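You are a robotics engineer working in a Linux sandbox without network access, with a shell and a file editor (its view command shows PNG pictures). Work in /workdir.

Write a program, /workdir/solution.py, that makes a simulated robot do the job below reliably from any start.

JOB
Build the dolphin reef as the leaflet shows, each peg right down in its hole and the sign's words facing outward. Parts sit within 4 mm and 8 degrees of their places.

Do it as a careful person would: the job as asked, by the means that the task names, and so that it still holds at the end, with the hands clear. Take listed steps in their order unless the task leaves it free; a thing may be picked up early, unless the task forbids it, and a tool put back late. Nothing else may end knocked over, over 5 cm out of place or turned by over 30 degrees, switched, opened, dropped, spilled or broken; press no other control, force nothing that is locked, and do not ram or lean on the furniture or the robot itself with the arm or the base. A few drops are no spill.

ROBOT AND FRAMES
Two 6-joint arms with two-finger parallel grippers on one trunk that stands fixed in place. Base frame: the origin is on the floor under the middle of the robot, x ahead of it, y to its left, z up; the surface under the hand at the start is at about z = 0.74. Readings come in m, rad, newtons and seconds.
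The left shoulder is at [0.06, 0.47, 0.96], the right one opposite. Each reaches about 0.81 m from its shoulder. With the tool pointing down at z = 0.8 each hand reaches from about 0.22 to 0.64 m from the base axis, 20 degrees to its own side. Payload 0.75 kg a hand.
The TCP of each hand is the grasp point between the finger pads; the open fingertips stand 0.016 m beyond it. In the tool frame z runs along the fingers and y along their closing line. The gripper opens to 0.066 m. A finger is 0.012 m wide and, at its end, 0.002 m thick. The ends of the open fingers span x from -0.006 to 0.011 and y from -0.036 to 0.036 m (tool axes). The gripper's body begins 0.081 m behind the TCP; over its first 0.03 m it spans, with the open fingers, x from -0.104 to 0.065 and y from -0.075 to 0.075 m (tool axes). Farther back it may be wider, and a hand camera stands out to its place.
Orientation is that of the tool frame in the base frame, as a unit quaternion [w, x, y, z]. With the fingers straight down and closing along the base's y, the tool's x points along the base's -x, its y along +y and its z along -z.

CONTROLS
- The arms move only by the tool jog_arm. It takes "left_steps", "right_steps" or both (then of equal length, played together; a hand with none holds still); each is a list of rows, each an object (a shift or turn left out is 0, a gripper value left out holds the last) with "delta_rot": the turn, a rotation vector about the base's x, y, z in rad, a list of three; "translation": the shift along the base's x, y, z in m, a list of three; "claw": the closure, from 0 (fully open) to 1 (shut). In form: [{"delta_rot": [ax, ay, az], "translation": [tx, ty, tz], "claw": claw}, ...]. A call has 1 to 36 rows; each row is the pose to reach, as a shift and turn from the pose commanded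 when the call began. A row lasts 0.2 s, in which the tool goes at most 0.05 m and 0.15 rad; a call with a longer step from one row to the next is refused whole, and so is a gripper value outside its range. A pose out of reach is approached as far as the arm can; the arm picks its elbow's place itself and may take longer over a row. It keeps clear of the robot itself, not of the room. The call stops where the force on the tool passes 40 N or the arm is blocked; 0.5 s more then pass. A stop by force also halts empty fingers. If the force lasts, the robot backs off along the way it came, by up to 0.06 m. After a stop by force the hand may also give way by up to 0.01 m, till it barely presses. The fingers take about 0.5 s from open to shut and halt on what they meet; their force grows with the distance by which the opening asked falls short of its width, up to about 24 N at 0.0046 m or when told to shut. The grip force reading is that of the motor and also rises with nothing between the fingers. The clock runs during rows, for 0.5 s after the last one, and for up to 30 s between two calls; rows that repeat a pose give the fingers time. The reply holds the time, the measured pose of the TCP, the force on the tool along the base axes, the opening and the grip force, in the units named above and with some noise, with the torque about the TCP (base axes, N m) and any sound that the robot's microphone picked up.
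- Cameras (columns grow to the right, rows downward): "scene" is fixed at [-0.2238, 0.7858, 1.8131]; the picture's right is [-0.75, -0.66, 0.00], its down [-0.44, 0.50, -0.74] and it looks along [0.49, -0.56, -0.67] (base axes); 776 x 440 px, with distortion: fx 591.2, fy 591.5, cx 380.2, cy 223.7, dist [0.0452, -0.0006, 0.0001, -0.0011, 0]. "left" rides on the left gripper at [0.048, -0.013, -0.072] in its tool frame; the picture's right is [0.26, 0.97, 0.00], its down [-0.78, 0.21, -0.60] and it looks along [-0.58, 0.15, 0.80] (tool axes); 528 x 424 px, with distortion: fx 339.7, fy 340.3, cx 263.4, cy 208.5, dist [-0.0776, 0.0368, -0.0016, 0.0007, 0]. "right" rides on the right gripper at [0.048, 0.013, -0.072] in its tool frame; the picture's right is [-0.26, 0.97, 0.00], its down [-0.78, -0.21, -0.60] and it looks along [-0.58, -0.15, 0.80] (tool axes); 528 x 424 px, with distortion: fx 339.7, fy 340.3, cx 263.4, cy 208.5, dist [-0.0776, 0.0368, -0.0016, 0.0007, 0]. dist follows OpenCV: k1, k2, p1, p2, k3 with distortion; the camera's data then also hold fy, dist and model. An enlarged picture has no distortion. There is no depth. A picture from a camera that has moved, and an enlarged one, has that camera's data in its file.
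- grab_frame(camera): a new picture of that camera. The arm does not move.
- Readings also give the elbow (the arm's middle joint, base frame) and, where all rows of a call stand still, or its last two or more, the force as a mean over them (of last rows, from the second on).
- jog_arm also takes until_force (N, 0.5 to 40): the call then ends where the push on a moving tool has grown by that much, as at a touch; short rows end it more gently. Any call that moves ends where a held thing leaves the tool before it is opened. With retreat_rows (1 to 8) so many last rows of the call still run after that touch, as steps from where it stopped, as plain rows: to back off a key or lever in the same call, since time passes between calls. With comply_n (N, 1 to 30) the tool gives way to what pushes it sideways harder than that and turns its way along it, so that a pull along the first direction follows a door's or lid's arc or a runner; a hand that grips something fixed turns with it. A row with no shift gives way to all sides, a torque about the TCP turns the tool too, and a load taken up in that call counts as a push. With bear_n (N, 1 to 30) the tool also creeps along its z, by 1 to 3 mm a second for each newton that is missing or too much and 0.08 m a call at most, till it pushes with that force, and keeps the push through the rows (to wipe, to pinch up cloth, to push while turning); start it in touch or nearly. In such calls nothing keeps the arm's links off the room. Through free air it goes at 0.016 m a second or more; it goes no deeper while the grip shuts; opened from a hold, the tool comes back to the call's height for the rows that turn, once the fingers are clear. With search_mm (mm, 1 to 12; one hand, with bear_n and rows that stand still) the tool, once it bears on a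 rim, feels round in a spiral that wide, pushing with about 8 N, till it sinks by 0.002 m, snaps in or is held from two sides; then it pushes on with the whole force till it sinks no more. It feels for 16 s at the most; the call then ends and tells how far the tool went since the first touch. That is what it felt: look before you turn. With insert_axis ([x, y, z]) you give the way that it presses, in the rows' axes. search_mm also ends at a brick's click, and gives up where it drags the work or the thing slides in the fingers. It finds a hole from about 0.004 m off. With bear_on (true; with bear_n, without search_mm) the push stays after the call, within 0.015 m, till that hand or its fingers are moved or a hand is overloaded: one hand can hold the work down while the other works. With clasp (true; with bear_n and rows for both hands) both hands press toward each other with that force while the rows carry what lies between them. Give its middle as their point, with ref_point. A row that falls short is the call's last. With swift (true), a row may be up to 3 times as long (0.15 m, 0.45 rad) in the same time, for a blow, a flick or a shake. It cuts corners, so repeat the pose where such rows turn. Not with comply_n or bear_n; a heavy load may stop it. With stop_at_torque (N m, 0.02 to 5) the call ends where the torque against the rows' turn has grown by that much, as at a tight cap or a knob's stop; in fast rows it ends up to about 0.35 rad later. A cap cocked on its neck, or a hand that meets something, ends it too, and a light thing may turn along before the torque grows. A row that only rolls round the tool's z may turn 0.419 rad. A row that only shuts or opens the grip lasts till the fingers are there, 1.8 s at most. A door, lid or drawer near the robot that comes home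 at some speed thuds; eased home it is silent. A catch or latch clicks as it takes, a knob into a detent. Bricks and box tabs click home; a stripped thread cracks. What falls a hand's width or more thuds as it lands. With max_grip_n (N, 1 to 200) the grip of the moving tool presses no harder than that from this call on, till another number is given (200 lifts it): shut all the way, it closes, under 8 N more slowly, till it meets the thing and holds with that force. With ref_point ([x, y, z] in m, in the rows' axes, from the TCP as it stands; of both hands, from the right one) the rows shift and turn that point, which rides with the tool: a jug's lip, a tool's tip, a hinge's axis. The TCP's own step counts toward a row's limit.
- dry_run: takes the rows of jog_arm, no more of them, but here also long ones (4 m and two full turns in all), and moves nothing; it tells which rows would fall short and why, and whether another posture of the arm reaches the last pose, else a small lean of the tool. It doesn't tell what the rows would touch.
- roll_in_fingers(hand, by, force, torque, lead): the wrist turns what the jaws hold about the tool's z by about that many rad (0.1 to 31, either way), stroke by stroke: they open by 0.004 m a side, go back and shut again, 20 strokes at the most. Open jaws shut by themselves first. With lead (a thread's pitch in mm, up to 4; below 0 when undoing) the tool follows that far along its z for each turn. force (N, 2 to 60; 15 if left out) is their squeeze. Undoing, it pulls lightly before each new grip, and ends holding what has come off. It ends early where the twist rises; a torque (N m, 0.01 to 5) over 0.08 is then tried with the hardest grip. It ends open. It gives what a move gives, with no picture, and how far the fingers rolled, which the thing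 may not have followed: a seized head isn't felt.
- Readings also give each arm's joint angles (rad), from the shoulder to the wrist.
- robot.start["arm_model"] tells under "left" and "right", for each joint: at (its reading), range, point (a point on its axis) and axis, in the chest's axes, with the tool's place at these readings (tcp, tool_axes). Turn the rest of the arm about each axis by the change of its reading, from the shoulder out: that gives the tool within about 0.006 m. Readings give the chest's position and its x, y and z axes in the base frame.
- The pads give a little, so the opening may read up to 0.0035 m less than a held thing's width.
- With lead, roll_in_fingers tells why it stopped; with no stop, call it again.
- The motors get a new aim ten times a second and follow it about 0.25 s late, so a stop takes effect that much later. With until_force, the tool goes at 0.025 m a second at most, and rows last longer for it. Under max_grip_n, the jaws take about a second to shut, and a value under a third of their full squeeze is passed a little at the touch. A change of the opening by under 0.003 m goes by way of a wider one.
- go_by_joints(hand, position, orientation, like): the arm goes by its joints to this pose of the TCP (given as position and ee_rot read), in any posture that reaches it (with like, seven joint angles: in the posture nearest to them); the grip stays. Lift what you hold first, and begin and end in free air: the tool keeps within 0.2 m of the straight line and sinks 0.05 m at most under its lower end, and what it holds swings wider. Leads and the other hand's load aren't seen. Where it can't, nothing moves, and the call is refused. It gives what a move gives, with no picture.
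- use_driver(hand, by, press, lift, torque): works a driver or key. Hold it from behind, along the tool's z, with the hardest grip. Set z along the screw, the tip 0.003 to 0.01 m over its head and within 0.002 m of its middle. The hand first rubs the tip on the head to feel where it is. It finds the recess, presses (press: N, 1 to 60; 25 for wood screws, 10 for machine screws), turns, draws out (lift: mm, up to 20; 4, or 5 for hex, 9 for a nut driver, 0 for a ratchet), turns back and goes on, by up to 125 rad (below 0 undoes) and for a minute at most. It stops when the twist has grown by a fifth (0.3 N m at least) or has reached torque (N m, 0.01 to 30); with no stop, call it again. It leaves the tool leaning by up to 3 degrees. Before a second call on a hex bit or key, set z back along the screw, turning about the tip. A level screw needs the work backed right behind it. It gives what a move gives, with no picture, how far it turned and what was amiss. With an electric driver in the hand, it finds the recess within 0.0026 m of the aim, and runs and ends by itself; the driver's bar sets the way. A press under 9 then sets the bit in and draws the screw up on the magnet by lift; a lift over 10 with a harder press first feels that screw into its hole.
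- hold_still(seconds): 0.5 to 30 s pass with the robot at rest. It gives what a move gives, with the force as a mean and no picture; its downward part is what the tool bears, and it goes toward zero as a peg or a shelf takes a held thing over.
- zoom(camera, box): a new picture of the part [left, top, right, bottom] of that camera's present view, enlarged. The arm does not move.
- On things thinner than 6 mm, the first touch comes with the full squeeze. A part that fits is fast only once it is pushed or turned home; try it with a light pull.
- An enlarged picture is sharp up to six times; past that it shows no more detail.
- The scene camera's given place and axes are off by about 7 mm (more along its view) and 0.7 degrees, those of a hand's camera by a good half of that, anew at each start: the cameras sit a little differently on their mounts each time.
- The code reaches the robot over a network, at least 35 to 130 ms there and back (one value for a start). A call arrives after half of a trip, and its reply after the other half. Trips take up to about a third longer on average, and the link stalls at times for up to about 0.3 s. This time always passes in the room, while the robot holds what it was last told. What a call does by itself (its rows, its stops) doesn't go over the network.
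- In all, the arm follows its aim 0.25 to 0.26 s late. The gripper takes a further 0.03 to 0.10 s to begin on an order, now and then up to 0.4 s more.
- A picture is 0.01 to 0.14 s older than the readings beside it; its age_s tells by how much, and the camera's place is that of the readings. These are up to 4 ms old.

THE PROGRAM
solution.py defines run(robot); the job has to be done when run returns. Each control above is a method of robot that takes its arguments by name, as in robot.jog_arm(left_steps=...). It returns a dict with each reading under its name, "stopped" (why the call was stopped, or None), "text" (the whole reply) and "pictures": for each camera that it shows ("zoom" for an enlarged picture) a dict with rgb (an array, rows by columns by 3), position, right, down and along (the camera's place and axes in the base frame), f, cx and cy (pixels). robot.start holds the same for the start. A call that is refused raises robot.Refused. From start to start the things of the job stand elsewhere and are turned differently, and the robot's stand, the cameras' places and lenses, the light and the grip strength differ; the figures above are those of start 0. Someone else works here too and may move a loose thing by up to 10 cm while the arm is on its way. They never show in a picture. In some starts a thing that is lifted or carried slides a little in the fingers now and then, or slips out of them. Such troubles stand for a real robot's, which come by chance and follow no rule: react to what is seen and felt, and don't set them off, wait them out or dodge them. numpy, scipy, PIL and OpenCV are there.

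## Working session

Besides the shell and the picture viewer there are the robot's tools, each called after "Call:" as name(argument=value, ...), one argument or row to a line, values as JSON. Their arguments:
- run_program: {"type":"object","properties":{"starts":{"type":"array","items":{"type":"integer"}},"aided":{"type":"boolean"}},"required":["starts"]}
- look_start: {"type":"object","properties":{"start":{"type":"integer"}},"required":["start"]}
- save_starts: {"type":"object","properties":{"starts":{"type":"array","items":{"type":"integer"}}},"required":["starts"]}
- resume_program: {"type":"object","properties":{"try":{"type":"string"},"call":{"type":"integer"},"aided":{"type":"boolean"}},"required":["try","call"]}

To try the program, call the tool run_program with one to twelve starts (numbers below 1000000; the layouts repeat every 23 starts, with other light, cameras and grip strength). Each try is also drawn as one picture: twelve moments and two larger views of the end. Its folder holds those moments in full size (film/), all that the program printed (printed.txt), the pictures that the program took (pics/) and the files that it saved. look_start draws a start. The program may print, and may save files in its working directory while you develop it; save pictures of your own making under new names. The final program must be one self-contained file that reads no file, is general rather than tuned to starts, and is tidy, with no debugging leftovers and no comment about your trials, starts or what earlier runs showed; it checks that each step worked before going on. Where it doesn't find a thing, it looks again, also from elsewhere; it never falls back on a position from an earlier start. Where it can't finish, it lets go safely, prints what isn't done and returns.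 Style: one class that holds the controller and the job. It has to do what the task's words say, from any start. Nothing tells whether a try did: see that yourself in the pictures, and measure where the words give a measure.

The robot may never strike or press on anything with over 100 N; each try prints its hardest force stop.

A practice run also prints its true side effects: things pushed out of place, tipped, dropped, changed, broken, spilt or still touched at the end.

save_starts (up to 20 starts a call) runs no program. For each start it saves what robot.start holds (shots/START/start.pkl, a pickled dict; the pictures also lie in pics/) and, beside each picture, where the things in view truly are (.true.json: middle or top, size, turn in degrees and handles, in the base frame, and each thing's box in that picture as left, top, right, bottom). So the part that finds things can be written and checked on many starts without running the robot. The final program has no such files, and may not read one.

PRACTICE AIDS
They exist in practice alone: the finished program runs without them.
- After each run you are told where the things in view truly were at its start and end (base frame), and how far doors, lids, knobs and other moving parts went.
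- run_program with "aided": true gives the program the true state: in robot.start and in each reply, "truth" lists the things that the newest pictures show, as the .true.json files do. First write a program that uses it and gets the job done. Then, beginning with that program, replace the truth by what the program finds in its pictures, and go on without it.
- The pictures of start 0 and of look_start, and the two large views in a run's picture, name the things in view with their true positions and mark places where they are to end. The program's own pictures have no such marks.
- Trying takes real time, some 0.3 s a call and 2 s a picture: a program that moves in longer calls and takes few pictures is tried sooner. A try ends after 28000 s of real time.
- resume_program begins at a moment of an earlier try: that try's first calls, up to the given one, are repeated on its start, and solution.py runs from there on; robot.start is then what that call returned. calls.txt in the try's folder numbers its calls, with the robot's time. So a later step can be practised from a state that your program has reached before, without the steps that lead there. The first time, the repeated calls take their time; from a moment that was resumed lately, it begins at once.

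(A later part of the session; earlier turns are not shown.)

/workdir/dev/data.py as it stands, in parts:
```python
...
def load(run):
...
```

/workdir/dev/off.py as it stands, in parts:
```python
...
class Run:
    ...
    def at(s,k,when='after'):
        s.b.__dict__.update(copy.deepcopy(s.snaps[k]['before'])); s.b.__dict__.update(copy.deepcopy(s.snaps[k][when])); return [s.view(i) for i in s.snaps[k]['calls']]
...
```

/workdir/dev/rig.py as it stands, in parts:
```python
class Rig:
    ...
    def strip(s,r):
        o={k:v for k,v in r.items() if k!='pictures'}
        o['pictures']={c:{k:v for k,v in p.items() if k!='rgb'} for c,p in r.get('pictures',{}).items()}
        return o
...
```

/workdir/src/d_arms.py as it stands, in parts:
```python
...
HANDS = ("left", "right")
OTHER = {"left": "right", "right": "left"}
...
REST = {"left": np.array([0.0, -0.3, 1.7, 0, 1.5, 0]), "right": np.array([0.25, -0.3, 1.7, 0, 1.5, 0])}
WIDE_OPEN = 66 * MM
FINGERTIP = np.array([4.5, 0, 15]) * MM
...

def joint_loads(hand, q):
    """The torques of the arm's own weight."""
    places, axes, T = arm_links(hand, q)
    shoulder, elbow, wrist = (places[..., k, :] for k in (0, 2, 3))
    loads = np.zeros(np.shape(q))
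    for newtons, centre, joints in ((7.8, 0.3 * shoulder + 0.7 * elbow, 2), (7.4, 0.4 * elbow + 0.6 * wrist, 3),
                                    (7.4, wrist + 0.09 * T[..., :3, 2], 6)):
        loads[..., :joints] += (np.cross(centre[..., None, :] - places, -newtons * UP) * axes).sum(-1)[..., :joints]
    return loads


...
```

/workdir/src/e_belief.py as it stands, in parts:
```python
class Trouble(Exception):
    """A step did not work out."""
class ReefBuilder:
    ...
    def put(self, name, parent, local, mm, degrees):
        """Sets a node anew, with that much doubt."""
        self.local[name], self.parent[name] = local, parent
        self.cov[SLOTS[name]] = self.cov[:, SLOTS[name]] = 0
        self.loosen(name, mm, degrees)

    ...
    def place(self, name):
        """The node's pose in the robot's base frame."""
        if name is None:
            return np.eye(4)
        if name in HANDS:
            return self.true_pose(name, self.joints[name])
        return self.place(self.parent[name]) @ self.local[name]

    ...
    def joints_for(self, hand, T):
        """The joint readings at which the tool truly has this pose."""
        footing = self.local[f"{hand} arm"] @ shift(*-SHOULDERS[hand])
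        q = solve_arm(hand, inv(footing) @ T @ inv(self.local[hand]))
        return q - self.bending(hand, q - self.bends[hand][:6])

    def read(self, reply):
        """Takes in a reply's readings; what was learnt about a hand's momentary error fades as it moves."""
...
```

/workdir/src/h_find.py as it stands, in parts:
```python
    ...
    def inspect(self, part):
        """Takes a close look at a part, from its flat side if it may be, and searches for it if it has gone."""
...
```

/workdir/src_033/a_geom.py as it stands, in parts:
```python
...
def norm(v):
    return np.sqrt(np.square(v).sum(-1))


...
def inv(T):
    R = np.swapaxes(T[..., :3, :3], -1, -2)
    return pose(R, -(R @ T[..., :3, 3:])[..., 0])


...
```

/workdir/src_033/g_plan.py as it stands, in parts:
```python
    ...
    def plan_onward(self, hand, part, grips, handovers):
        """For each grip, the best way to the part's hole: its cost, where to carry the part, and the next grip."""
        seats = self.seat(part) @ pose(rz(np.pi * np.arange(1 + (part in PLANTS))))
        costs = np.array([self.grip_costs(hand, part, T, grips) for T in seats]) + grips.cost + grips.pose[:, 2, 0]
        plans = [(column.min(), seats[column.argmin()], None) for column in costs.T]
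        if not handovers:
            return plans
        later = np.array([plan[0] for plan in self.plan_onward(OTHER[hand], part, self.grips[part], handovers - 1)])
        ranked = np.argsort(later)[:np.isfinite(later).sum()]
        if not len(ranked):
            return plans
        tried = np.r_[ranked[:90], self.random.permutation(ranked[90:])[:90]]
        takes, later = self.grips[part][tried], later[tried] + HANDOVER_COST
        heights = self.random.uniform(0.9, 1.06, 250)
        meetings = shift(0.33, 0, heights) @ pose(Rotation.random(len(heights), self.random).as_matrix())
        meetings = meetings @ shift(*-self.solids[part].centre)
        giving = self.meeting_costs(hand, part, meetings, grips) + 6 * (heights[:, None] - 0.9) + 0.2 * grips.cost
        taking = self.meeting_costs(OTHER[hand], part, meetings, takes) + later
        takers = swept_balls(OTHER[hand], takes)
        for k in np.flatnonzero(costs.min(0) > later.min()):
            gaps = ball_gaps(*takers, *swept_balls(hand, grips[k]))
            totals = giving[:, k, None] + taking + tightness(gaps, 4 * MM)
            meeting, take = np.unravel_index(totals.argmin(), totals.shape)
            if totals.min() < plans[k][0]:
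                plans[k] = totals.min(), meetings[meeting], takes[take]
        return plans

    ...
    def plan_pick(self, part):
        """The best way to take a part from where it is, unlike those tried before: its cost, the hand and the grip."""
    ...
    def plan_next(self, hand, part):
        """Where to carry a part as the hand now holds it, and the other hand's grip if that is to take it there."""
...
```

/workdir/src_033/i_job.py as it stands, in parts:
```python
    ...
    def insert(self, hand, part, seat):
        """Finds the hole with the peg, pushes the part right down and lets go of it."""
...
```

```bash
cd /workdir && sed -n 55,125p src/f_motion.py && sed -n 138,160p src/i_job.py && sed -n 200,345p src/i_job.py
```

```text
                        break
                else:
                    return posts[stops[1:]]
        raise Trouble(f"the {hand} arm has no free way")

    def send(self, hand, aims, opening=None):
        """Commands the tool through poses, one a row."""
        aims = list(aims)
        while aims:
            start, rows = self.aim[hand], []
            while aims and len(rows) < 36 and (not rows or norm(np.array(rows[-1]["delta_rot"])) < 1.5):
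                self.aim[hand] = T = aims.pop(0)
                rows.append({"translation": (T - start)[:3, 3].tolist(),
                             "delta_rot": rotvec(T[:3, :3] @ start[:3, :3].T).tolist()})
                if opening is not None:
                    rows[-1]["claw"] = float(np.clip(1 - opening / WIDE_OPEN, 0, 1))
            reply = self.robot.jog_arm(**{f"{hand}_steps": rows})
            self.read(reply)
            if reply["stopped"]:
                self.aim[hand] = read_pose(reply, hand)
                raise Trouble(f"the {hand} arm was stopped: {reply['stopped']}")

    def follow(self, hand, path, relax=True):
        """Leads the joints through a path of readings, ahead of their friction; relaxed, they do not creep on."""
        path = np.vstack([self.joints[hand], path])
        if np.any(joint_room(path[1:]) < min(joint_room(path[0]), 0) - 0.06):
            raise Trouble(f"the {hand} arm cannot reach that far")
        stages = list(zip(path[1:], np.clip(np.diff(path, axis=0) * min(len(path) - 1, 4) / 0.0015, -1, 1)))
        aims = [self.aim[hand]]
        for q, way in stages + relax * [stages[-1], (path[-1], 0)]:
            aims += pose_steps(aims[-1], tool_pose(hand, q + friction_lead(hand, q, way)), 0.048, 0.14)
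        self.send(hand, aims[1:])

    def travel(self, hand, goal):
        """Takes an arm through free air to a posture; the other makes way unless it holds something."""
        path, other = [self.joints[hand]], OTHER[hand]
        if joint_room(goal) < -0.06:
            raise Trouble(f"the {hand} arm cannot reach that far")
        if goal is not REST[hand] and not self.held(other):
            if ball_gaps(*self.balls(hand, np.linspace(path[0], goal, 12)[3:]), *self.balls(other)).min() < 0.08:
                self.travel(other, REST[other])
        for post in self.route(hand, goal):
            poses = tool_pose(hand, np.linspace(path[-1], post, 9))
            strides = np.array([to_twist(T) for T in inv(poses[:-1]) @ poses[1:]])
            rows = int(8 * max(norm(strides[:, :3]).max() / 0.03, norm(strides[:, 3:]).max() / 0.095)) + 2
            path += list(path[-1] + (post - path[-1]) * ease(rows)[:, None])
        self.follow(hand, path[1:])

    def glide(self, hand, goal, stride=0.012, relax=True):
        """Moves the tool along a straight line to a true pose, slowing down at the end."""
        line = pose_steps(self.place(hand), goal, stride / 3, 0.02)
        self.follow(hand, self.joints_for(hand, np.array(line[-4::-3][::-1] + line[-2:])), relax)

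    def set_opening(self, hand, opening):
        self.send(hand, [self.aim[hand]] * 3, opening)

    def take_up_command(self, hand):
        """Commands the arm's present pose outright, so that the next rows start from a known one."""
        T = tool_pose(hand, self.joints[hand] + friction_lead(hand, self.joints[hand], 0))
        quaternion = np.roll(Rotation.from_matrix(T[:3, :3]).as_quat(), 1)
        self.read(self.robot.go_by_joints(hand=hand, position=T[:3, 3].tolist(), orientation=quaternion.tolist(),
                                          like=np.insert(self.joints[hand], 2, 0).tolist()))
        self.aim[hand] = T
    def hand_over(self, giver, part, meeting, grip):
        """Holds a part out at the meeting pose for the other hand to take."""
        self.carry(giver, meeting)
        self.check_hold(giver, 0.5, 1.5)
        self.grasp(OTHER[giver], part, grip)
        self.let_go(giver)
        self.check_hold(OTHER[giver], 2, 4)

    def lay_down(self, hand):
        """Leaves the hand's part at rest on the table."""
        part, T = self.held(hand), self.plan_laying(hand)
        self.carry(hand, shift(0, 0, 0.035) @ T)
        self.glide(hand, T @ inv(self.local[part]), 0.005)
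        self.attach(part, None)
        self.loosen(part, 3, 5)
        self.let_go(hand)

    def empty_hands(self, keep=None):
        for hand in HANDS:
            if self.held(hand) not in (None, keep):
                self.lay_down(hand)

    # ------------------------------------------------------------ pegging
            raise Trouble("the sign's words face inward")
        q = self.joints_for(hand, self.seat(part) @ inv(self.local[part]))
        if joint_room(q) < -0.06 or self.clearance(hand, q[None], ignore=(part,), alone=True) < -6 * MM:
            raise Trouble(f"the {part} cannot be pushed home as it is held")

    def line_up(self, hand, part, offset):
        """Steers the peg's tip over its hole, mostly by the light joints, and lets the arm's weight bring it down."""
        way = np.zeros(6)
        for _ in range(16):
            q, error = self.joints[hand], self.peg_error(part) - np.r_[offset, np.zeros(4)]
            J = adjoint(inv(self.local[part] @ PEG_TIP)) @ joint_twists(hand, q)
            sinking = J[:, 1] / J[2, 1]
            if error[2] < 0:
                return
            if error[2] < 2.5 * MM and norm((error - error[2] * sinking)[:2]) < 0.45 * MM and way[1] > 0.5:
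                self.read(self.robot.hold_still(seconds=float(1 + 2 * error[2] / MM)))
                if self.peg_error(part)[2] > error[2] - 0.3 * MM:
                    return
                continue
            weights = np.array([1, 1, 0.5, 0.02, 0.02, 0.03])
            A, miss = J * weights[:, None], weights * (min(error[2] - 0.2 * MM, 2 * MM) * sinking - error)
            step = 0.8 * np.linalg.solve(A.T @ A + np.diag(np.square([0.03, 0.05, 0.08, 0.01, 0.01, 0.01])), A.T @ miss)
            step[1] = max(step[1], 0)
            new = np.where(np.abs(step) * norm(A.T) > 0.15 * MM, np.sign(step), way)
            lead = friction_lead(hand, q, new) - friction_lead(hand, q, way)
            self.send(hand, [tool_pose(hand, solve_arm(hand, self.aim[hand]) + step + lead)] * 2)
            way = new

    def push_home(self, hand, part):
        """Pushes the peg in, with a look where it may only have turned in the fingers; tells whether it is seated."""
        self.move_peg(hand, part, -10 * MM, 0.003, relax=False)
        if -8 * MM < self.peg_error(part)[2] < -4 * MM:
            self.loosen(hand, 1.5, 0.4)
            self.watch_peg(hand, part)
            self.loosen(hand, 1, 0.3)
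        if self.peg_error(part)[2] > -4 * MM:
            return False
        self.move_peg(hand, part, -PEG_LENGTH - 5 * MM, 0.003, relax=False)
        self.loosen(hand, 1.5, 0.4)
        self.watch_peg(hand, part)
        return self.is_seated(part, 2.5 * MM)

    def insert(self, hand, part, seat):
        """Finds the hole with the peg, pushes the part right down and lets go of it."""
        self.carry(hand, shift(0, 0, 0.035) @ seat)
        self.post_observer(hand, part, across=hand)
        self.check_hold(hand, 0.5, 1.5)
        for attempt in range(9):
            self.move_peg(hand, part, 7 * MM, 0.005)
            if attempt in (3, 6):
                self.post_observer(hand, part, across=OTHER[hand])
            self.watch_peg(hand, part)
            if norm((self.peg_error(part) - (0, 0, 7 * MM, 0, 0, 0)) * (1, 1, 0.7, 0.08, 0.08, 0.08)) > 2.5 * MM:
                self.move_peg(hand, part, 7 * MM, 0.005)
            self.line_up(hand, part, 0.5 * MM * np.sqrt(max(attempt - 1, 0)) * rz(2.4 * attempt)[:2, 0])
            if self.push_home(hand, part):
                self.follow(hand, [self.joints_for(hand, self.place(part) @ inv(self.local[part]))])
                self.attach(part, LEAFLET[part][0])
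                self.let_go(hand)
                return
        raise Trouble(f"the peg of the {part} does not go into its hole")

    def is_seated(self, part, gap=1.3 * MM):
        if part not in self.local or LEAFLET[part][0] not in self.local:
            return False
        error = to_twist(inv(self.seat(part)) @ self.place(part))
        return norm(error[:2]) < 4 * MM and abs(error[2]) < gap and norm(error[3:]) < 6 * DEG

    def open_wide(self, hand):
        if self.opening[hand] < WIDE_OPEN - 4 * MM and self.clearance(hand, self.joints[hand][None], WIDE_OPEN) > 0.01:
            self.set_opening(hand, WIDE_OPEN)

    # ------------------------------------------------------------ the job

    def install(self, part, careful):
        """Takes a part to its hole, from hand to hand where need be, and checks that it stands there."""
        hand = self.parent[part] if self.parent[part] in HANDS else self.pick(part, careful)
        if hand is None:
            self.make_room(part)
            raise Trouble(f"no hand could take the {part} as it was")
        for _ in range(6):
            target, grip = self.plan_next(hand, part)
            if grip is None:
                break
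            self.hand_over(hand, part, target, grip)
            hand = OTHER[hand]
        else:
            raise Trouble(f"no hand gets a useful hold of the {part}")
        self.insert(hand, part, target)
        self.loosen(part, (0.5, 0.5, 1), 1.5)
        if self.fit(self.peg_views(hand, part), [part]) < POOR_FIT or not self.is_seated(part):
            raise Trouble(f"the {part} is not right down in its hole")

    def recover(self, keep):
        """After a trouble: sees what the hands still hold, gets them clear, and empties them of all but one part."""
        self.read(self.robot.hold_still(seconds=1.5))
        for hand in sorted(HANDS, key=lambda hand: bool(self.held(hand))):
            if self.held(hand) and self.opening[hand] < 2 * MM:
                self.forget(self.held(hand))
            if self.clearance(hand, self.joints[hand][None]) < 0.01:
                if self.held(hand) or hand not in self.grip:
                    self.glide(hand, shift(0, 0, 0.025) @ self.place(hand), 0.005)
                else:
                    self.let_go(hand)
            self.take_up_command(hand)
            if self.held(hand):
                self.check_hold(hand, 2, 6)
        self.empty_hands(keep)

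    def attempt(self, step, *arguments):
        """Runs a step; tells whether it worked, and prints why not."""
        try:
            step(*arguments)
        except (Trouble, self.robot.Refused) as trouble:
            print(f"Trouble: {trouble}.")
            return False
        return True

    def prepare(self):
        """Finds the base, the boards and the parts."""
        for hand in HANDS:
            self.take_up_command(hand)
        self.travel("left", REST["left"])
        self.search("base")
        self.bench = self.place("base")

    def take_stock(self):
        """Makes sure that the parts that were put in are still taken to stand in their holes."""
        if out := [part for part in self.done if not self.is_seated(part)]:
            self.done = [part for part in self.done if part not in out]
            raise Trouble(f"not in its hole any more: {', '.join(out)}")

    def next_part(self, part, careful):
        """Puts a part in, unless it is in already; a careful try takes nothing about it on trust."""
        self.empty_hands(keep=part)
        self.search(part, *self.done, "base")
        self.take_stock()
        if careful and self.parent[part] == LEAFLET[part][0]:
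            self.inspect(part)
        if self.parent[part] in HANDS or not self.is_seated(part):
            self.install(part, careful)
        self.done.append(part)

    def look_over(self, hand, parts):
        """Looks at parts of the reef from the front; gives those that are not seen to stand in their holes."""
        tops, sound = np.array([self.middle(part) + self.solids[part].radius * UP for part in parts]), []
```

View /workdir/runs/034_start321/pics/196_zoom.png

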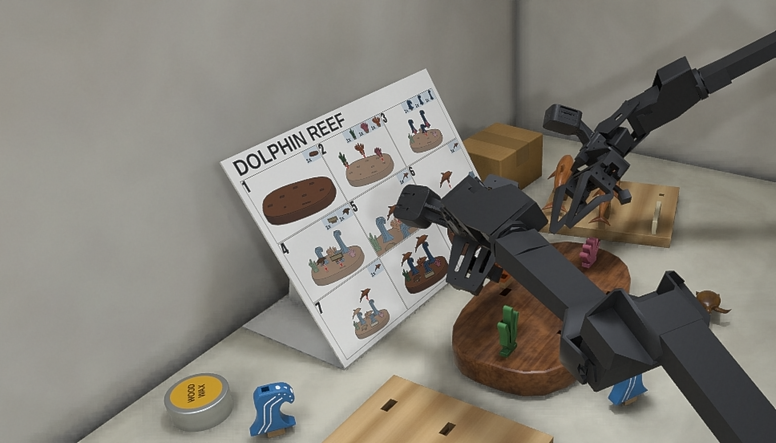

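```bash
cd /workdir && sed -n 62,165p src/g_plan.py && grep -n "HANDOVER_COST\|STANDOFF =" src/*.py | head -4 && sed -n 365,400p src/i_job.py && cat mk && ls dev | tr '\n' ' ' && ls runs/*/snaps.pkl | wc -l
```

```text
    def pick_variants(self, part):
        """A part's grips as they are and, if it is loose, askew, each with the cost of its turning in the fingers."""
        grips, T, slews = self.grips[part], self.place(part), []
        if not self.parent[part]:
            slews += [side * angle * T[2, :3] for side in (-1, 1) for angle in (0.2, 0.4, 0.6, 0.8)]
            slews += [angle * UP for angle in (-0.4, -0.2, 0.2, 0.4) if T[2, 2] < 0.98]
        variants, costs = [grips], [4 * grips.pose[:, 2, 1] ** 2 * bool(self.parent[part])]
        for slew in slews:
            variants.append(askew(grips, self.fields[part], slew))
            gaps = self.free_room(apply(T @ variants[-1].pose @ inv(grips.pose), self.corners[part]), 0, (part,))
            costs.append(8 * norm(slew) + 25 * norm(slew) ** 3 + np.clip(-gaps / (2 * MM), 0, None))
        return variants, np.array(costs)

    def plan_pick(self, part):
        """The best way to take a part from where it is, unlike those tried before: its cost, the hand and the grip."""
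        grips, (variants, turning), best = self.grips[part], self.pick_variants(part), (np.inf, None, None)
        blame = sum(2 * np.exp(-np.square(grips.pose - tried).sum((1, 2))) for tried in self.tried_grips[part])
        picks = {hand: np.array([self.grip_costs(hand, part, self.place(part), variant) for variant in variants])
                 + turning + blame for hand in HANDS}
        for handovers, (hand, costs) in itertools.product(range(5), picks.items()):
            able = np.flatnonzero(costs.min(0) + handovers * (HANDOVER_COST + 2) < best[0])
            if len(able):
                totals = costs[:, able] + [plan[0] for plan in self.plan_onward(hand, part, grips[able], handovers)]
                slew, k = np.unravel_index(totals.argmin(), totals.shape)
                if totals.min() < best[0]:
                    best = totals.min(), hand, variants[slew][able[k]]
        return best

    def blocker(self, part):
        """A waiting part nearby without which this one could be taken, or None."""
        belief = self.belief()
        for other in self.things():
            if other not in (part, *self.done, *FIXTURES) and norm(self.middle(other) - self.middle(part)) < 0.2:
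                del self.local[other]
                hand = self.plan_pick(part)[1]
                self.believe(belief)
                if hand:
                    return other
        return None

    def plan_nudge(self, hand, part):
        """A push that leaves a loose part easier to take: the tool's way in the part's frame, and its pose after."""
        T, middle, radius = self.place(part), self.middle(part), self.solids[part].radius
        middle[2] = apply(T, self.corners[part])[:, 2].min() + 9 * MM
        heading, lever, lead, bearing, lean, roll = self.random.uniform(-1, 1, (6, 3000))

        # Level lines through the part: where the fingertips meet it, and whether squarely enough not to slide off.
        tracks = pose(rz(np.pi * heading), middle) @ shift(0, radius * lever, 0)
        lines, ways = apply(tracks, np.outer(np.arange(-radius - 0.01, radius, 2 * MM), (1, 0, 0))), tracks[:, :3, 0]
        gaps = distances(self.fields[part], apply(inv(T), lines))
        touches = lines[np.arange(len(lines)), (gaps < 5 * MM).argmax(1)]
        square = distances(self.fields[part], apply(inv(T), touches - 10 * MM * ways)) > 12 * MM

        reach = middle - SHOULDERS[hand]
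        R = rz(np.arctan2(reach[1], reach[0]) + 0.6 * bearing) @ ry(2.5 + 0.45 * lean) @ rz(1.6 * roll)
        starts, ends = touches - (0.04 + 0.02 * lead[:, None]) * ways, touches + NUDGE * ways
        tools = pose(R, np.array([starts, starts, touches, ends, ends])) @ shift(*-FINGERTIP)
        tools[::4] = tools[::4] @ shift(0, 0, -STANDOFF)
        spins = np.cross(touches - middle, NUDGE * ways)[:, 2] / (norm(touches - middle) ** 2 + 0.4 * radius ** 2)
        after = pose(rz(spins), ends) @ shift(*-touches.T) @ T

        q, best = self.joints_for(hand, tools), (np.inf, None, None)
        for k in np.flatnonzero(square & (gaps.min(1) < 0) & np.isfinite(posture_cost(q).max(0))):
            if min(self.clearance(hand, q[:2, k], 0).min(), self.clearance(hand, q[2:, k], 0, (part,)).min()) > 2 * MM:
                corners, grips = apply(after[k], self.corners[part]), after[k] @ self.grips[part].pose
                wrists = apply(grips[grips[:, 2, 2] < -0.6], -HAND_LENGTH * UP[None])
                room = self.free_room(np.array([corners, corners + 0.03 * UP]), 0, (part,))
                cost = norm(wrists - SHOULDERS[hand]).min() - room @ (3, 1)
                if cost < best[0]:
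                    best = cost, inv(T) @ tools[:, k], after[k]
        if best[0] == np.inf:
            raise Trouble(f"no hand can get at the {part}")
        return best[1:]

    def plan_next(self, hand, part):
        """Where to carry a part as the hand now holds it, and the other hand's grip if that is to take it there."""
        best = (np.inf, None, None)
        for handovers in (0, 1, 1, 2, 3, 4):
            if handovers * (HANDOVER_COST + 2) < best[0]:
                best = min(best, *self.plan_onward(hand, part, self.present_grip(hand), handovers), key=lambda p: p[0])
        if best[0] == np.inf:
            raise Trouble(f"the {part} cannot get to its hole as it is held")
        return best[1:]

    def present_grip(self, hand):
        """The grip with which a hand holds its part, as a list of one."""
        grip, T = self.grip[hand], inv(self.local[self.held(hand)])
        return np.rec.array([(T, T, grip.width, grip.opening, grip.cost)], GRIP)

    def plan_laying(self, hand):
        """A free place on the table where the hand can leave its part at rest."""
        part, grip = self.held(hand), self.present_grip(hand)
        solid = self.solids[part]
        spots = np.array([(x, -SIDE[hand] * y, TABLE) for x in (0.3, 0.35, 0.4) for y in np.arange(-0.1, 0.4, 0.05)])
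        room = self.free_room(spots[:, None] + 0.1 * UP, np.array([0.06]), (part,))
        spots = spots[np.argsort(0.003 * self.random.normal(size=len(spots)) - room)[:8]]
        poses = [resting(solid, rz(self.random.uniform(0, 2 * np.pi)) @ R, spot)
                 for spot in spots for R in self.rests[part] for _ in range(10)]
        costs = [self.grip_costs(hand, part, T, grip)[0] + 30 * (apply(T, solid.centre)[2] - TABLE) for T in poses]
        if min(costs) == np.inf:
            raise Trouble(f"there is no place to lay the {part} down")
        return poses[np.argmin(costs)]

    def viewpoint(self, hand, points, skip=None, distance=0.2, dislike=lambda sight: 0):
src/d_arms.py:252:HANDOVER_COST = 5
src/g_plan.py:47:        takes, later = self.grips[part][tried], later[tried] + HANDOVER_COST
src/g_plan.py:82:            able = np.flatnonzero(costs.min(0) + handovers * (HANDOVER_COST + 2) < best[0])
src/g_plan.py:140:            if handovers * (HANDOVER_COST + 2) < best[0]:
        self.take_stock()

    def withdraw(self):
        for hand in HANDS:
            self.travel(hand, REST[hand])

    def build(self):
        """Puts the parts in, in the leaflet's order, trying each several times."""
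        tries = dict.fromkeys(LEAFLET, 0)
        going = any(self.attempt(self.prepare) for _ in range(2))
        while going and len(self.done) < len(LEAFLET):
            part = next(part for part in LEAFLET if part not in self.done)
            if not self.attempt(self.next_part, part, tries[part] > 0):
                self.attempt(self.recover, part if tries[part] % 3 < 2 else None)
            elif len(self.done) == len(LEAFLET):
                self.attempt(self.check_reef)
            tries[part] += 1
            going = tries[part] < 9 or part in self.done
        self.attempt(self.empty_hands)
        if self.done and not going:
            self.attempt(self.check_reef)
        self.attempt(self.withdraw)
        left_over = [part for part in LEAFLET if part not in self.done]
        print(f"Not done: {', '.join(left_over)}." if left_over else "The dolphin reef is built.")
#!/bin/bash
cd /workdir; if [ -z "$1" ]; then cat src/*.py > solution.py; else cat src/[a-y]*.py dev/harness.py $(for a in "$@"; do echo dev/$a.py; done) > solution.py; fi; python3 -m py_compile solution.py; wc -l solution.py
absent.py armerr.pkl armerr.py aside.py ba.pkl ba.py ba_init.py ba_run.py ba_show.py col0.py cover.py cover2.py data.py drop.py e1.py e10.py e2.py e3.py e4.py e5.py e6.py e7.py e8.py e9.py ed.py ends.py fake.py feas.py fing.pkl fing.py fing2.py fr.py gen_data.py go.py gripstat.py harness.py insp.py jam.py kin.py lifts.py lifts2.py lint.py lost.py nudge.py off.py params.json params0.py pecks.sh pp.py qual.py qual2.py r2.py r268.py rect.py reid.py replan.py rig.py s4.pkl s4.py s4b.py s4c.py s4d.py s4e.py s4f.py seatstat.py sh.py sheet2.py sheet3.py show3.py syn.py v268.py 92
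```

```bash
cd /workdir && cat dev/feas.py && cat dev/harness.py && cat dev/off.py && cat dev/replan.py && ls runs | grep -E "^02[6-8]" | tr '\n' ' ' && grep -n "" runs/028_start268/dev.txt | sed -n 60,90p | cut -c1-200
```

```text
from fake import *
os.chdir('/workdir/tmp')
def chain(b,part):
    t=time.time()
    try: c,h,g=b.plan_pick(part)
    except Trouble: return 'NONE'
    o='%.1f %s'%(c,h[0]); G=b.grips[part]; k=np.abs(G.pose-g.pose).sum((1,2)).argmin()
    if np.abs(G.pose[k]-g.pose).sum()>1e-6: o+='~'
    return o+' %.0fs'%(time.time()-t)
if __name__=='__main__':
  for n in map(int,sys.argv[1:]):
    b=Dev(Fake(n)); b.from_truth()
    for p,(bd,at) in DRYING.items():
        if p not in b.local and bd in b.local: b.put(p,None,b.place(bd)@shift(*np.array(at)*MM),1,1)
        if p in b.local: b.attach(p,bd)
    if 'base' not in b.local: print(n,'no base'); continue
    out=[]
    for part in LEAFLET:
        out.append(chain(b,part) if part in b.local else '-')
        b.put(part,LEAFLET[part][0],shift(*np.array(LEAFLET[part][1])*MM),1,1)
    print('%2d'%n,' | '.join('%-10s'%o for o in out),flush=True)


import pickle,time,copy,os,traceback
np.set_printoptions(precision=1,suppress=True,linewidth=200)
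TN={'green seaweed':'seaweed','pegged turtle':'turtle','title sign':'sign','large leaping dolphin':'large dolphin','medium leaping dolphin':'medium dolphin','small leaping dolphin':'small dolphin','reef base':'base'}
def tname(t): return ('coral board' if t['centre'][1]>0 else 'dolphin board') if t['name']=='drying board' else TN.get(t['name'],t['name'])
def tw(T): x=to_twist(T); return np.r_[x[:3]/MM,x[3:]/DEG]
class Tap:
    def __init__(s,robot):
        s.robot=robot; s.start=robot.start; s.Refused=robot.Refused; s.log=[]; s.truth={}; s.note('start',{},robot.start)
    def note(s,name,kw,r):
        o={k:v for k,v in r.items() if k!='pictures'}; o['pictures']={c:{k:v for k,v in p.items() if k!='rgb'} for c,p in r.get('pictures',{}).items()}
        s.log.append((name,kw,o))
        if 'left_position' in r: s.last=r
        for t in r.get('truth',[]): s.truth[tname(t)]=t
    def __getattr__(s,name):
        def f(**kw):
            r=getattr(s.robot,name)(**kw); s.note(name,kw,r); return r
        return f
def overlay(b,view,names=None,scale=1):
    im=cv2.resize(np.clip(view.image[:,:,::-1],0,255).astype(np.uint8),None,fx=scale,fy=scale,interpolation=cv2.INTER_CUBIC)
    for t in b.traces([view],names or b.things()+list(FINGERS),3/scale):
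        u=np.round((t.pixels+.5)*scale-.5).astype(int); im[u[:,1],u[:,0]]=(0,0,255) if t.name=='seaweed' else (0,255,0)
    return im
KEEP=('local','parent','bends','cov','joints','opening','aim','grip')
class Dev(ReefBuilder):
    def __init__(s,robot):
        s.t0=time.time(); s.out=open('dev.txt','w'); s.snaps=[]; s.brief=[]; super().__init__(Tap(robot))
    def say(s,*a,loud=False):
        t='[%d %.0fs] '%(len(s.robot.log)-1,s.robot.last['time_s'])+' '.join('%.2f'%x if isinstance(x,(float,np.floating)) else str(x) for x in a); s.out.write(t+'\n'); s.out.flush()
        if loud: print(t)
    def state(s): return copy.deepcopy({k:getattr(s,k) for k in KEEP})
    def look(s,*a,**k):
        v=super().look(*a,**k); v.call=len(s.robot.log)-1; return v
    def fit(s,views,names,*a,**k):
        st=s.state(); cam=views[0].camera; T0={n:s.relative(n,cam)[0] for n in names}; t=time.process_time(); q=super().fit(views,names,*a,**k)
        s.snaps.append(dict(calls=[v.call for v in views],names=list(names),before=st,after={k:v for k,v in s.state().items() if k!='cov'},q=q))
        if q and 'finger' not in names[0]: s.say('  fit#%d'%(len(s.snaps)-1),cam[0],names[0] if len(names)==1 else 'all',q,tw(inv(T0[names[-1]])@s.relative(names[-1],cam)[0]))
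        return q
    def agreement(s,view,name,**k):
        a=super().agreement(view,name,**k); s.ag.append((a,name))
        if k: s.say('  agree',name,a)
        return a
    ag=[]
    def identify(s,view,names,spot,*a):
        st=s.state(); t=time.process_time(); s.ag=[]; ok=super().identify(view,names,spot,*a)
        s.snaps.append(dict(calls=[view.call],names=list(names),spot=spot,before=st,after={k:v for k,v in s.state().items() if k!='cov'},q=sorted(s.ag)[::-1]))
        s.say('  identify#%d'%(len(s.snaps)-1),spot*100,ok,*['%s %.2f'%x[::-1] for x in sorted(s.ag)[::-1][:4]] or [names[0]],'%.1fs'%(time.process_time()-t)); return ok
    def pe(s,part): e=s.peg_error(part); return np.r_[e[:3]/MM,e[3:]/DEG]
    def read(s,r):
        super().read(r)
        if getattr(s,'lining',None): s.say('    line',s.robot.log[-1][0][:4],s.pe(s.lining[1]),'lag',1000*(solve_arm(s.lining[0],s.aim[s.lining[0]])-s.joints[s.lining[0]]-friction_lead(s.lining[0],s.joints[s.lining[0]],0)))
    def line_up(s,hand,part,*a):
        s.say('   line_up',s.pe(part)); s.lining=hand,part; s.pecks+=1
        try: return super().line_up(hand,part,*a)
        finally: s.lining=None
    pecks=0
    def move_peg(s,hand,part,h,*a,**k): super().move_peg(hand,part,h,*a,**k); s.say('   move_peg',h*1000,s.pe(part),s.robot.last[hand+'_force'])
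    def watch_peg(s,hand,part,*a): super().watch_peg(hand,part,*a); s.say('   watch_peg',s.pe(part),'hold',s.inhand(hand))
    def inhand(s,hand): return tw(inv(s.grip[hand].hold@shift(*FINGERTIP))@inv(s.local[s.held(hand)])@shift(*FINGERTIP))
    def check_hold(s,hand,*a,**k): r=super().check_hold(hand,*a,**k); s.say('  hold',s.inhand(hand),s.opening[hand]*1000); return r
    def grasp(s,hand,part,g):
        s.say(' grasp',hand,part,'at',apply(g.pose,FINGERTIP)*1000,'z',g.pose[:3,2],'y',g.pose[:3,1],'open',g.opening*1000); s.hands+=hand[0]
        try: super().grasp(hand,part,g)
        finally: s.say('  closed',s.opening[hand]*1000,'of',g.width*1000,s.inhand(hand) if s.held(hand) else '')
    hands=''
    def plan_pick(s,part):
        t=time.process_time(); r=super().plan_pick(part); s.say(' plan_pick',r[0],r[1],'%.1fs'%(time.process_time()-t)); s.cost=r[0]; return r
    def travel(s,hand,goal):
        t=time.process_time(); super().travel(hand,goal); s.say('  travel',hand,np.round(goal*10),'gap %.0f'%(1000*s.clearance(hand,s.joints[hand][None])[0]),'%.1fs'%(time.process_time()-t))
    def install(s,part,*a):
        s.say('INSTALL',part); s.pecks=0; s.hands=''; s.cost=0; t=s.robot.last['time_s']
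        try: super().install(part,*a); s.say(' SEATED',s.pe(part))
        finally: s.brief.append('%s %.0f %s p%d %.0fs'%(''.join(w[:3] for w in part.split()),s.cost,s.hands,s.pecks,s.robot.last['time_s']-t))
    def hangs_on(s,*a):
        k=len(s.snaps); r=super().hangs_on(*a); s.say('HANG',a[0],r,*[x['q'] for x in s.snaps[k:]]); return r
    def prepare(s): super().prepare(); s.say('PREPARED',s.errors() if s.robot.truth else '')
    def forget(s,n): s.say(' forget',n,'by',traceback.extract_stack()[-2].name); super().forget(n)
    def recover(s,*a): s.say('RECOVER',*a); super().recover(*a)
    def lay_down(s,*a): s.say(' LAY',*a); super().lay_down(*a)
    def inspect(s,*a): s.say(' inspect',*a); super().inspect(*a)
    def check_reef(s):
        s.say('CHECK'); super().check_reef()
        for p in LEAFLET: s.say('  ',p,s.pe(p))
    def attempt(s,step,*a):
        def f(*a):
            try: step(*a)
            except Exception as e: s.say('FAILED',step.__name__,repr(e),[x.name for x in traceback.extract_tb(e.__traceback__)]); print('[%d]'%(len(s.robot.log)-1),end=' '); raise
        return super().attempt(f,*a)
    def errors(s):
        o=[]
        for n in SHAPES:
            t=s.robot.truth.get(n)
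            if n not in s.local: o.append(n+' MISSING'); continue
            if t is None: o.append(n+' no truth'); continue
            T=s.place(n); e=(s.middle(n)-t['centre'])*1000; dy=(np.arctan2(T[1,0],T[0,0])/DEG-t['yaw']+(90 if n in PLANTS else 180))%(180 if n in PLANTS else 360)-(90 if n in PLANTS else 180); dt=np.arccos(min(T[2,2],1))/DEG-t['tilt']
            if norm(e)>6 or abs(dy)>5 or abs(dt)>5: o.append('%s %s yaw %.0f tilt %.0f/%.0f'%(n,e,dy,dt,t['tilt']))
        return '; '.join(o)
    def from_truth(s):
        T=s.robot.truth
        for n in SHAPES:
            if n in T and T[n]['tilt']==0 and n not in s.local:
                P=pose(rz(T[n]['yaw']*DEG),T[n]['centre'])@shift(*-s.solids[n].centre); P[2,3]={'base':.782,'coral board':.76,'dolphin board':.76}.get(n,.76+DRYING[n][1][2]*MM if n in DRYING else .753)
                s.put(n,None,P,(1,1,0.05),(0.02,0.02,0.7))
        for p,(n,at) in DRYING.items():
            if n not in s.local and p in s.local: s.put(n,None,s.place(p)@shift(*-np.array(at)*MM),(1.5,1.5,0.05),(0.02,0.02,0.7))
    def close(s):
        pickle.dump(s.robot.log,open('log.pkl','wb')); pickle.dump(s.snaps,open('snaps.pkl','wb')); print(' | '.join(s.brief)); print('real %.0f s, cpu %.0f s'%(time.time()-s.t0,time.process_time()))
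def run(robot):
    b=Dev(robot)
    try: main(b)
    finally: b.close()
import sys,glob; sys.path.insert(0,'/workdir/dev')
from data import load,pic
for f in sorted(glob.glob('/workdir/src/*.py')): pass
SRC=''.join(open(f).read() for f in sorted(glob.glob('/workdir/src/*.py')))+open('/workdir/dev/harness.py').read()
open('/workdir/tmp/all.py','w').write(SRC); exec(compile(SRC,'/workdir/tmp/all.py','exec'))
_df=distance_field
def distance_field(solid):
    import hashlib; f='/workdir/tmp/df_%s.pkl'%hashlib.md5(solid.verts.tobytes()).hexdigest()[:10]
    if not os.path.exists(f): pickle.dump(_df(solid),open(f,'wb'))
    return pickle.load(open(f,'rb'))
class Run:
    def __init__(s,name):
        s.dir=glob.glob('/workdir/runs/'+name)[-1]; s.L=load(s.dir); st=dict(s.L[0][2]); st['pictures']={c:pic(s.L,0,c) for c in st['pictures']}
        s.b=ReefBuilder(SimpleNamespace(start=st))
        if os.path.exists(s.dir+'/snaps.pkl'): s.snaps=pickle.load(open(s.dir+'/snaps.pkl','rb'))
    def view(s,i):
        c=s.L[i][1]['camera']; return make_view(c if c=='scene' else c+' camera',pic(s.L,i),s.b.whites[c])
    def at(s,k,when='after'):
        s.b.__dict__.update(copy.deepcopy(s.snaps[k]['before'])); s.b.__dict__.update(copy.deepcopy(s.snaps[k][when])); return [s.view(i) for i in s.snaps[k]['calls']]
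def sheet(ims,cols=3,out='/workdir/tmp/m.png',scale=1):
    h=max(i.shape[0] for i in ims); w=max(i.shape[1] for i in ims); cols=min(cols,len(ims)); S=np.zeros((-(-len(ims)//cols)*h,cols*w,3),np.uint8)
    for k,i in enumerate(ims): S[k//cols*h:][:i.shape[0],k%cols*w:k%cols*w+i.shape[1]]=i
    cv2.imwrite(out,cv2.resize(S,None,fx=scale,fy=scale,interpolation=cv2.INTER_AREA))
def label(im,t): cv2.putText(im,t,(4,16),0,0.55,(0,0,255),2); return im
def plot(curves,W=1200,H=260,title='',dots=True):
    im=np.full((H,W,3),255,np.uint8); X=np.concatenate([np.asarray(c[0],float) for c in curves]); Y=np.concatenate([np.asarray(c[1],float) for c in curves])
    x0,x1,y0,y1=np.nanmin(X),np.nanmax(X),np.nanmin(Y),np.nanmax(Y); f=lambda x,y:(int(40+(x-x0)/(x1-x0+1e-9)*(W-50)),int(H-18-(y-y0)/(y1-y0+1e-9)*(H-28)))
    def ticks(a,b,n): s=10**np.floor(np.log10((b-a+1e-9)/n)); s*=next(m for m in (1,2,5,10) if (b-a)/(s*m)<=n); return np.arange(np.ceil(a/s),b/s+1e-9)*s
    for y in ticks(y0,y1,8): cv2.line(im,f(x0,y),f(x1,y),(220,220,220)); cv2.putText(im,'%g'%y,(0,f(0,y)[1]+4),0,0.38,(0,0,0))
    for x in ticks(x0,x1,W//60): cv2.line(im,f(x,y0),f(x,y1),(220,220,220)); cv2.putText(im,'%g'%x,(f(x,0)[0]-8,H-3),0,0.38,(0,0,0))
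    for (x,y,*o),c in zip(curves,[(255,0,0),(0,150,0),(0,0,255),(0,0,0),(200,0,200),(0,170,220)]*9):
        P=[f(a,b) for a,b in zip(x,y) if np.isfinite(a+b)]
        if not o: cv2.polylines(im,[np.array(P)],False,c)
        for p in P: cv2.circle(im,p,1+bool(o),c,-1)
    cv2.putText(im,title,(50,14),0,0.5,(0,0,0)); return im
from off import *
parts=sys.argv[1].split(',')
for d in sorted(sum((glob.glob('/workdir/runs/'+a) for a in sys.argv[2:]),[])):
    R=Run(os.path.basename(d)); b=R.b; S=R.snaps; out=[]
    for part in parts:
        k=next(k for k,s in enumerate(S) if s['before']['parent'].get(part) in HANDS)
        R.at(k-1); b.bench=b.place('base'); c,h,g=b.plan_pick(part)
        if h is None: out.append('NONE'); continue
        t='%.1f %s w%.1f r%.1f'%(c,h[0],g.width*1000,abs(g.pose[2,1]))
        b.grip[h]=g; b.put(part,h,inv(g.hold),0,0); _,g=b.plan_next(h,part)
        if g is not None: t+=' > w%.1f r%.1f'%(g.width*1000,abs(g.pose[2,1]))
        out.append(t.ljust(32))
    print(d[-3:],*out,sep=' | ',flush=True)
026_start230 026_start231 026_start232 026_start233 026_start234 026_start235 026_start236 026_start237 026_start238 026_start239 026_start240 026_start241 027_start242 027_start243 027_start244 027_start245 027_start246 027_start247 028_start248 028_start249 028_start250 028_start251 028_start252 028_start265 028_start266 028_start267 028_start268 028_start269 028_start270 028_start276 grep: runs/028_start268/dev.txt: No such file or directory
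```

```bash
cd /workdir && cat > dev/stretch.py <<'EOF'
import glob,pickle,re,numpy as np,collections
rows=[]
for d in sorted(glob.glob('/workdir/runs/0[12]*/dev.txt')):
    if int(d.split('/')[-2][:3])<15: continue
    try: L=pickle.load(open(d[:-7]+'log.pkl','rb'))
    except Exception: continue
    part=hand=None; cur=None
    for l in open(d):
        m=re.match(r'\[(\d+) ',l)
        if not m: continue
        i=int(m[1])
        if 'INSTALL' in l: part=l.split('INSTALL ')[1].strip(); cur=None
        if ' grasp ' in l: hand=l.split('grasp ')[1].split()[0]
        if 'move_peg' in l and hand:
            r=L[i][2]
            if cur is None: cur=dict(run=d.split('/')[-2],part=part,hand=hand,q2=9,f7=0,f=0,n=0); rows.append(cur)
            cur['q2']=min(cur['q2'],r[hand+'_joint angles'][3]); f=np.linalg.norm(r[hand+'_force']); cur['f']=max(cur['f'],f)
            if 'move_peg 7' in l: cur['f7']=max(cur['f7'],f)
        if 'line_up' in l and cur: cur['n']+=1
print(len(rows))
for lo,hi in ((0,.55),(.55,.6),(.6,.65),(.65,.7),(.7,.8),(.8,1),(1,3)):
    R=[r for r in rows if lo<=r['q2']<hi]
    if R: print(lo,hi,len(R),'free force mean/max %.0f %.0f'%(np.mean([r['f7'] for r in R]),max(r['f7'] for r in R)),'push max %.0f'%max(r['f'] for r in R),'pecks %.2f'%np.mean([r['n'] for r in R]),collections.Counter((r['part'],r['hand'][0]) for r in R).most_common(4))
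print(collections.Counter(r['hand'] for r in rows if r['part']=='orange coral'))
EOF
./py dev/stretch.py; cat dev/fake.py; ls shots | tr '\n' ' '
```

```text
from off import *
import json
def truths(s):
    T={}
    for f in glob.glob(f'/workdir/shots/{s}/pics/*.true.json')+glob.glob(f'/workdir/shots/{s}/*.true.json'):
        d=json.load(open(f)); d=d if isinstance(d,list) else d.get('things',d)
        for t in d: T[tname(t)]=t
    return T
class Fake:
    class Refused(Exception): pass
    def __init__(s,n):
        s.start=pickle.load(open(f'/workdir/shots/{n}/start.pkl','rb')); s.start['truth']=list(truths(n).values())
        s.T={h:read_pose(s.start,h) for h in HANDS}; s.o={h:.066 for h in HANDS}; s.q={h:solve_arm(h,s.T[h]) for h in HANDS}; s.t=0
    def to(s,h,T):
        a=solve_arm(h,T); assert np.isfinite(a).all()
        s.q[h]=np.clip(s.q[h],a-friction_lead(h,a,np.ones(6)),a-friction_lead(h,a,-np.ones(6))); s.T[h]=T
    def reply(s):
        r=dict(stopped=None,text='',pictures={},time_s=s.t)
        for h in HANDS:
            T=tool_pose(h,s.q[h]); r.update({h+'_position':T[:3,3],h+'_ee_rot':np.roll(Rotation.from_matrix(T[:3,:3]).as_quat(),1),h+'_opening':s.o[h],h+'_joint angles':np.insert(s.q[h],2,0),h+'_force':[0,0,0],h+'_finger_force':0})
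        return r
    def jog_arm(s,**k):
        for h in HANDS:
            T0=s.T[h]
            for w in k.get(h+'_steps',[]):
                T=pose(rot(w['delta_rot'])@T0[:3,:3],T0[:3,3]+w['translation']); d=to_twist(inv(s.T[h])@T); assert norm(d[:3])<.05 and norm(d[3:])<.15
                s.to(h,T); s.t+=.2
                if 'claw' in w: s.o[h]=.066*(1-w['claw']) or s.b.grip[h].width-.001
        s.t+=.5; return s.reply()
    def go_by_joints(s,hand,position,orientation,like): s.to(hand,pose(Rotation.from_quat(np.roll(orientation,-1)).as_matrix(),position)); return s.reply()
    def zoom(s,camera,box): return dict(pictures={'zoom':s.start['pictures'][camera]})
    def hold_still(s,seconds): s.t+=seconds; return s.reply()
0 1 10 11 12 13 14 15 16 17 18 19 2 20 21 22 23 24 25 3 4 5 6 7 8 9 Traceback (most recent call last):
  File "/workdir/dev/stretch.py", line 17, in <module>
    cur['q2']=min(cur['q2'],r[hand+'_joint angles'][3]); f=np.linalg.norm(r[hand+'_force']); cur['f']=max(cur['f'],f)
                            ~^^^^^^^^^^^^^^^^^^^^^^
KeyError: 'right_joint angles'
```

```bash
cd /workdir && sed -i "s/            r=L\[i\]\[2\]/            while hand+'_joint angles' not in L[i][2]: i-=1\n            r=L[i][2]/" dev/stretch.py && ./py dev/stretch.py
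```

```text
822
0 0.55 19 free force mean/max 18 30 push max 37 pecks 1.21 [(('orange coral', 'l'), 7), (('medium dolphin', 'r'), 5), (('small dolphin', 'r'), 2), (('medium wave', 'l'), 1)]
0.55 0.6 18 free force mean/max 20 29 push max 34 pecks 1.33 [(('orange coral', 'l'), 5), (('medium dolphin', 'r'), 5), (('small dolphin', 'r'), 2), (('medium wave', 'l'), 2)]
0.6 0.65 34 free force mean/max 17 29 push max 37 pecks 1.15 [(('turtle', 'r'), 13), (('large dolphin', 'r'), 5), (('medium dolphin', 'r'), 5), (('orange coral', 'l'), 4)]
0.65 0.7 46 free force mean/max 17 27 push max 35 pecks 1.24 [(('medium dolphin', 'r'), 11), (('turtle', 'r'), 9), (('large dolphin', 'r'), 7), (('short wave', 'l'), 3)]
0.7 0.8 87 free force mean/max 14 26 push max 34 pecks 1.20 [(('tall wave', 'r'), 14), (('medium dolphin', 'r'), 14), (('large dolphin', 'r'), 13), (('medium wave', 'l'), 10)]
0.8 1 229 free force mean/max 11 25 push max 31 pecks 1.28 [(('tall wave', 'r'), 36), (('orange coral', 'r'), 32), (('medium wave', 'l'), 29), (('turtle', 'r'), 25)]
1 3 389 free force mean/max 7 21 push max 33 pecks 1.28 [(('pink coral', 'r'), 76), (('sign', 'r'), 71), (('short wave', 'r'), 56), (('seaweed', 'l'), 52)]
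Counter({'right': 57, 'left': 22})
```

```bash
cd /workdir && cat > tmp/e.py <<'EOF'
import sys; sys.path.insert(0,'/workdir/dev'); from ed import edit
import inspect; print(inspect.getsource(edit))
EOF
./py tmp/e.py; python3 - <<'EOF'
import re
p='/workdir/src/d_arms.py'; s=open(p).read()
s=s.replace('''def joint_loads(hand, q):''','''def pushing_cost(q):
    """Grows with a stretched elbow, where the joints' friction reads as a force close to the one that stops the arm."""
    return STRETCH * np.fmax(0.65 - q[..., 2], 0)


def joint_loads(hand, q):''',1)
s=s.replace('WIDE_OPEN = 66','STRETCH = 25\nWIDE_OPEN = 66',1)
open(p,'w').write(s)
p='/workdir/src/g_plan.py'; s=open(p).read()
s=s.replace('''        plans = [(column.min()''','''        costs += pushing_cost(self.joints_for(hand, seats[:, None] @ grips.pose))
        plans = [(column.min()''',1)
open(p,'w').write(s)
EOF
cat > dev/replan2.py <<'EOF'
import off
from off import *
parts=sys.argv[1].split(',')
for d in sorted(sum((glob.glob('/workdir/runs/'+a) for a in sys.argv[2:]),[])):
    if not os.path.exists(d+'/snaps.pkl'): continue
    R=Run(os.path.basename(d)); b=R.b; S=R.snaps; out=[]
    for part in parts:
        k=next((k for k,s in enumerate(S) if s['before']['parent'].get(part) in HANDS),None)
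        if not k: continue
        o=[]
        for st in (0,25):
            off.STRETCH=st; b.random=np.random.default_rng(0)
            R.at(k-1); b.bench=b.place('base'); c,h,g=b.plan_pick(part)
            if h is None: o.append('NONE'); break
            t=h[0]; gc=g.cost
            for _ in range(4):
                b.grip[h]=g; b.put(part,h,inv(g.hold),0,0); T,g2=b.plan_next(h,part)
                if g2 is None: break
                g=g2; h=OTHER[h]; t+=h[0]
            q2=b.joints_for(h,T@g.hold)[2]
            o.append('%.1f %s q%.2f w%.0f g%.1f'%(c,t,q2,g.width*1000,g.cost))
            if q2>0.65 and st==0: break
        if len(o)>1: out.append(part+': '+' -> '.join(o))
    if out: print(d[-3:],*out,sep=' | ',flush=True)
EOF
ls runs/*/snaps.pkl | cut -d/ -f2 | cut -c1-3 | uniq -c | tr '\n' ' '
```

```text
def edit(p,*pairs):
    s=open(p).read()
    for a,b in pairs:
        if isinstance(a,tuple): i=s.index(a[0]); j=s.index(a[1],i) if a[1] else len(s); s=s[:i]+b+s[j:]
        else: assert s.count(a)==1,(p,a,s.count(a)); s=s.replace(a,b)
    open(p,'w').write(s)

      2 009       2 010       2 011       1 012       3 013       2 014       4 015       8 016       8 017       7 018       2 019       4 020       8 021       2 022      10 023      11 024       8 025       6 027       1 031       1 032 
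```

```bash
cd /workdir && P="orange coral,short wave,medium wave,tall wave,turtle,small dolphin,medium dolphin,large dolphin"; (timeout 560 ./py dev/replan2.py "$P" '023_*' '027_*' > tmp/a.txt 2>&1 &); timeout 560 ./py dev/replan2.py "$P" '024_*' '025_*' > tmp/b.txt 2>&1; sleep 5; cat tmp/a.txt tmp/b.txt
```

```text
185 | turtle: 5.0 r q0.58 w36 g-0.0 -> 5.1 r q0.71 w36 g-0.0
190 | orange coral: 10.2 l q0.57 w40 g3.6 -> 11.8 lr q0.78 w40 g3.6
243 | orange coral: 10.3 l q0.59 w40 g3.6 -> 11.7 l q0.59 w40 g3.6 | turtle: 3.1 l q0.65 w36 g-0.0 -> 3.1 l q0.65 w36 g-0.0
197 | orange coral: 10.1 l q0.60 w40 g3.6 -> 11.3 l q0.60 w40 g3.6
203 | orange coral: 11.0 l q0.55 w40 g3.6 -> 12.0 lr q0.77 w40 g3.6
206 | turtle: 3.4 r q0.63 w36 g-0.0 -> 3.9 r q0.63 w36 g-0.0
208 | turtle: 4.9 r q0.58 w36 g-0.0 -> 5.1 r q0.72 w36 g-0.0
213 | orange coral: 10.0 l q0.59 w40 g3.6 -> 11.5 l q0.59 w40 g3.6
215 | medium dolphin: 6.9 r q0.56 w21 g3.0 -> 9.1 r q0.56 w21 g3.0
```

```bash
cd /workdir && cat > dev/orange.py <<'EOF'
import glob,re,collections
C=collections.defaultdict(list)
for d in sorted(glob.glob('/workdir/runs/0[12]*/dev.txt')):
    if int(d.split('/')[-2][:3])<20: continue
    part=None; hands=''; fails=[]
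    for l in open(d):
        if 'INSTALL' in l: part=l.split('INSTALL ')[1].strip()
        if part!='orange coral': continue
        if ' grasp ' in l and not fails: hands+=l.split('grasp ')[1][0]
        if 'FAILED' in l: fails.append(l.split('Trouble(')[-1][:70])
    if hands: C[hands].append((d.split('/')[-2][-3:],fails))
for k,v in C.items(): print(k,len(v),[x for x in v if x[1]])
EOF
./py dev/orange.py; grep -h -i "trouble" runs/02[3-8]_*/printed.txt runs/033*/printed.txt | sed -E 's/^\[[0-9]+\] //; s/row [0-9]+//' | cut -c1-110 | sort | uniq -c | sort -rn
```

```text
l 16 [('162', ["'dropped') ['f', 'next_part', 'install', 'install', 'insert', 'c', 'ca"]), ('171', ["'dropped') ['f', 'next_part', 'install', 'install', 'hand_over', 'c', ", "'the peg of the orange coral does not go into its hole') ['f', 'next_p"]), ('174', ["'dropped') ['f', 'next_part', 'install', 'install', 'insert', 'c', 'ca"]), ('192', ["'the left arm was stopped: stopped in row 10 (left hand): the held thi"]), ('229', ["'the left arm was stopped: stopped in row 4 (left hand): the force on "])]
lr 32 [('165', ["'dropped') ['f', 'next_part', 'install', 'install', 'insert', 'c', 'ca", "'the left arm was stopped: stopped in row 10 (left hand): the held thi", "'the orange coral is not where it was expected') ['f', 'next_part', 'i", "'the left hand has no good hold of the orange coral') ['f', 'next_part"]), ('199', ["'the left arm was stopped: stopped in row 1 (right hand): the held thi"]), ('210', ["'the orange coral cannot be pushed home as it is held') ['f', 'next_pa"])]
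lrl 1 []
      7 Trouble: the right arm was stopped: stopped in  (right hand): the held thing left the tool; the commanded pose
      5 Trouble: the left arm was stopped: stopped in  (left hand): the force on the tool passed its limit at 40 N (th
      4 Trouble: the left hand has no good hold of the turtle.
      3 Trouble: cannot find the medium dolphin.
      2 Trouble: the turtle cannot be pushed home as it is held.
      2 Trouble: the right arm cannot reach that far.
      2 Trouble: the medium dolphin cannot be pushed home as it is held.
      2 Trouble: the left arm cannot reach that far.
      1 Trouble: there is no room for the left arm.
      1 Trouble: the short wave is not where it was expected.
      1 Trouble: the right hand has no good hold of the turtle.
      1 Trouble: the right hand has no good hold of the large dolphin.
      1 Trouble: the orange coral is not where it was expected.
      1 Trouble: the orange coral cannot be pushed home as it is held.
      1 Trouble: the medium wave cannot be pushed home as it is held.
      1 Trouble: the left hand has no good hold of the seaweed.
      1 Trouble: the left hand has no good hold of the orange coral.
      1 Trouble: the left arm was stopped: stopped in  (right hand): the held thing left the tool; the commanded pose 
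      1 Trouble: the left arm was stopped: stopped in  (left hand): the held thing left the tool; the commanded pose i
```

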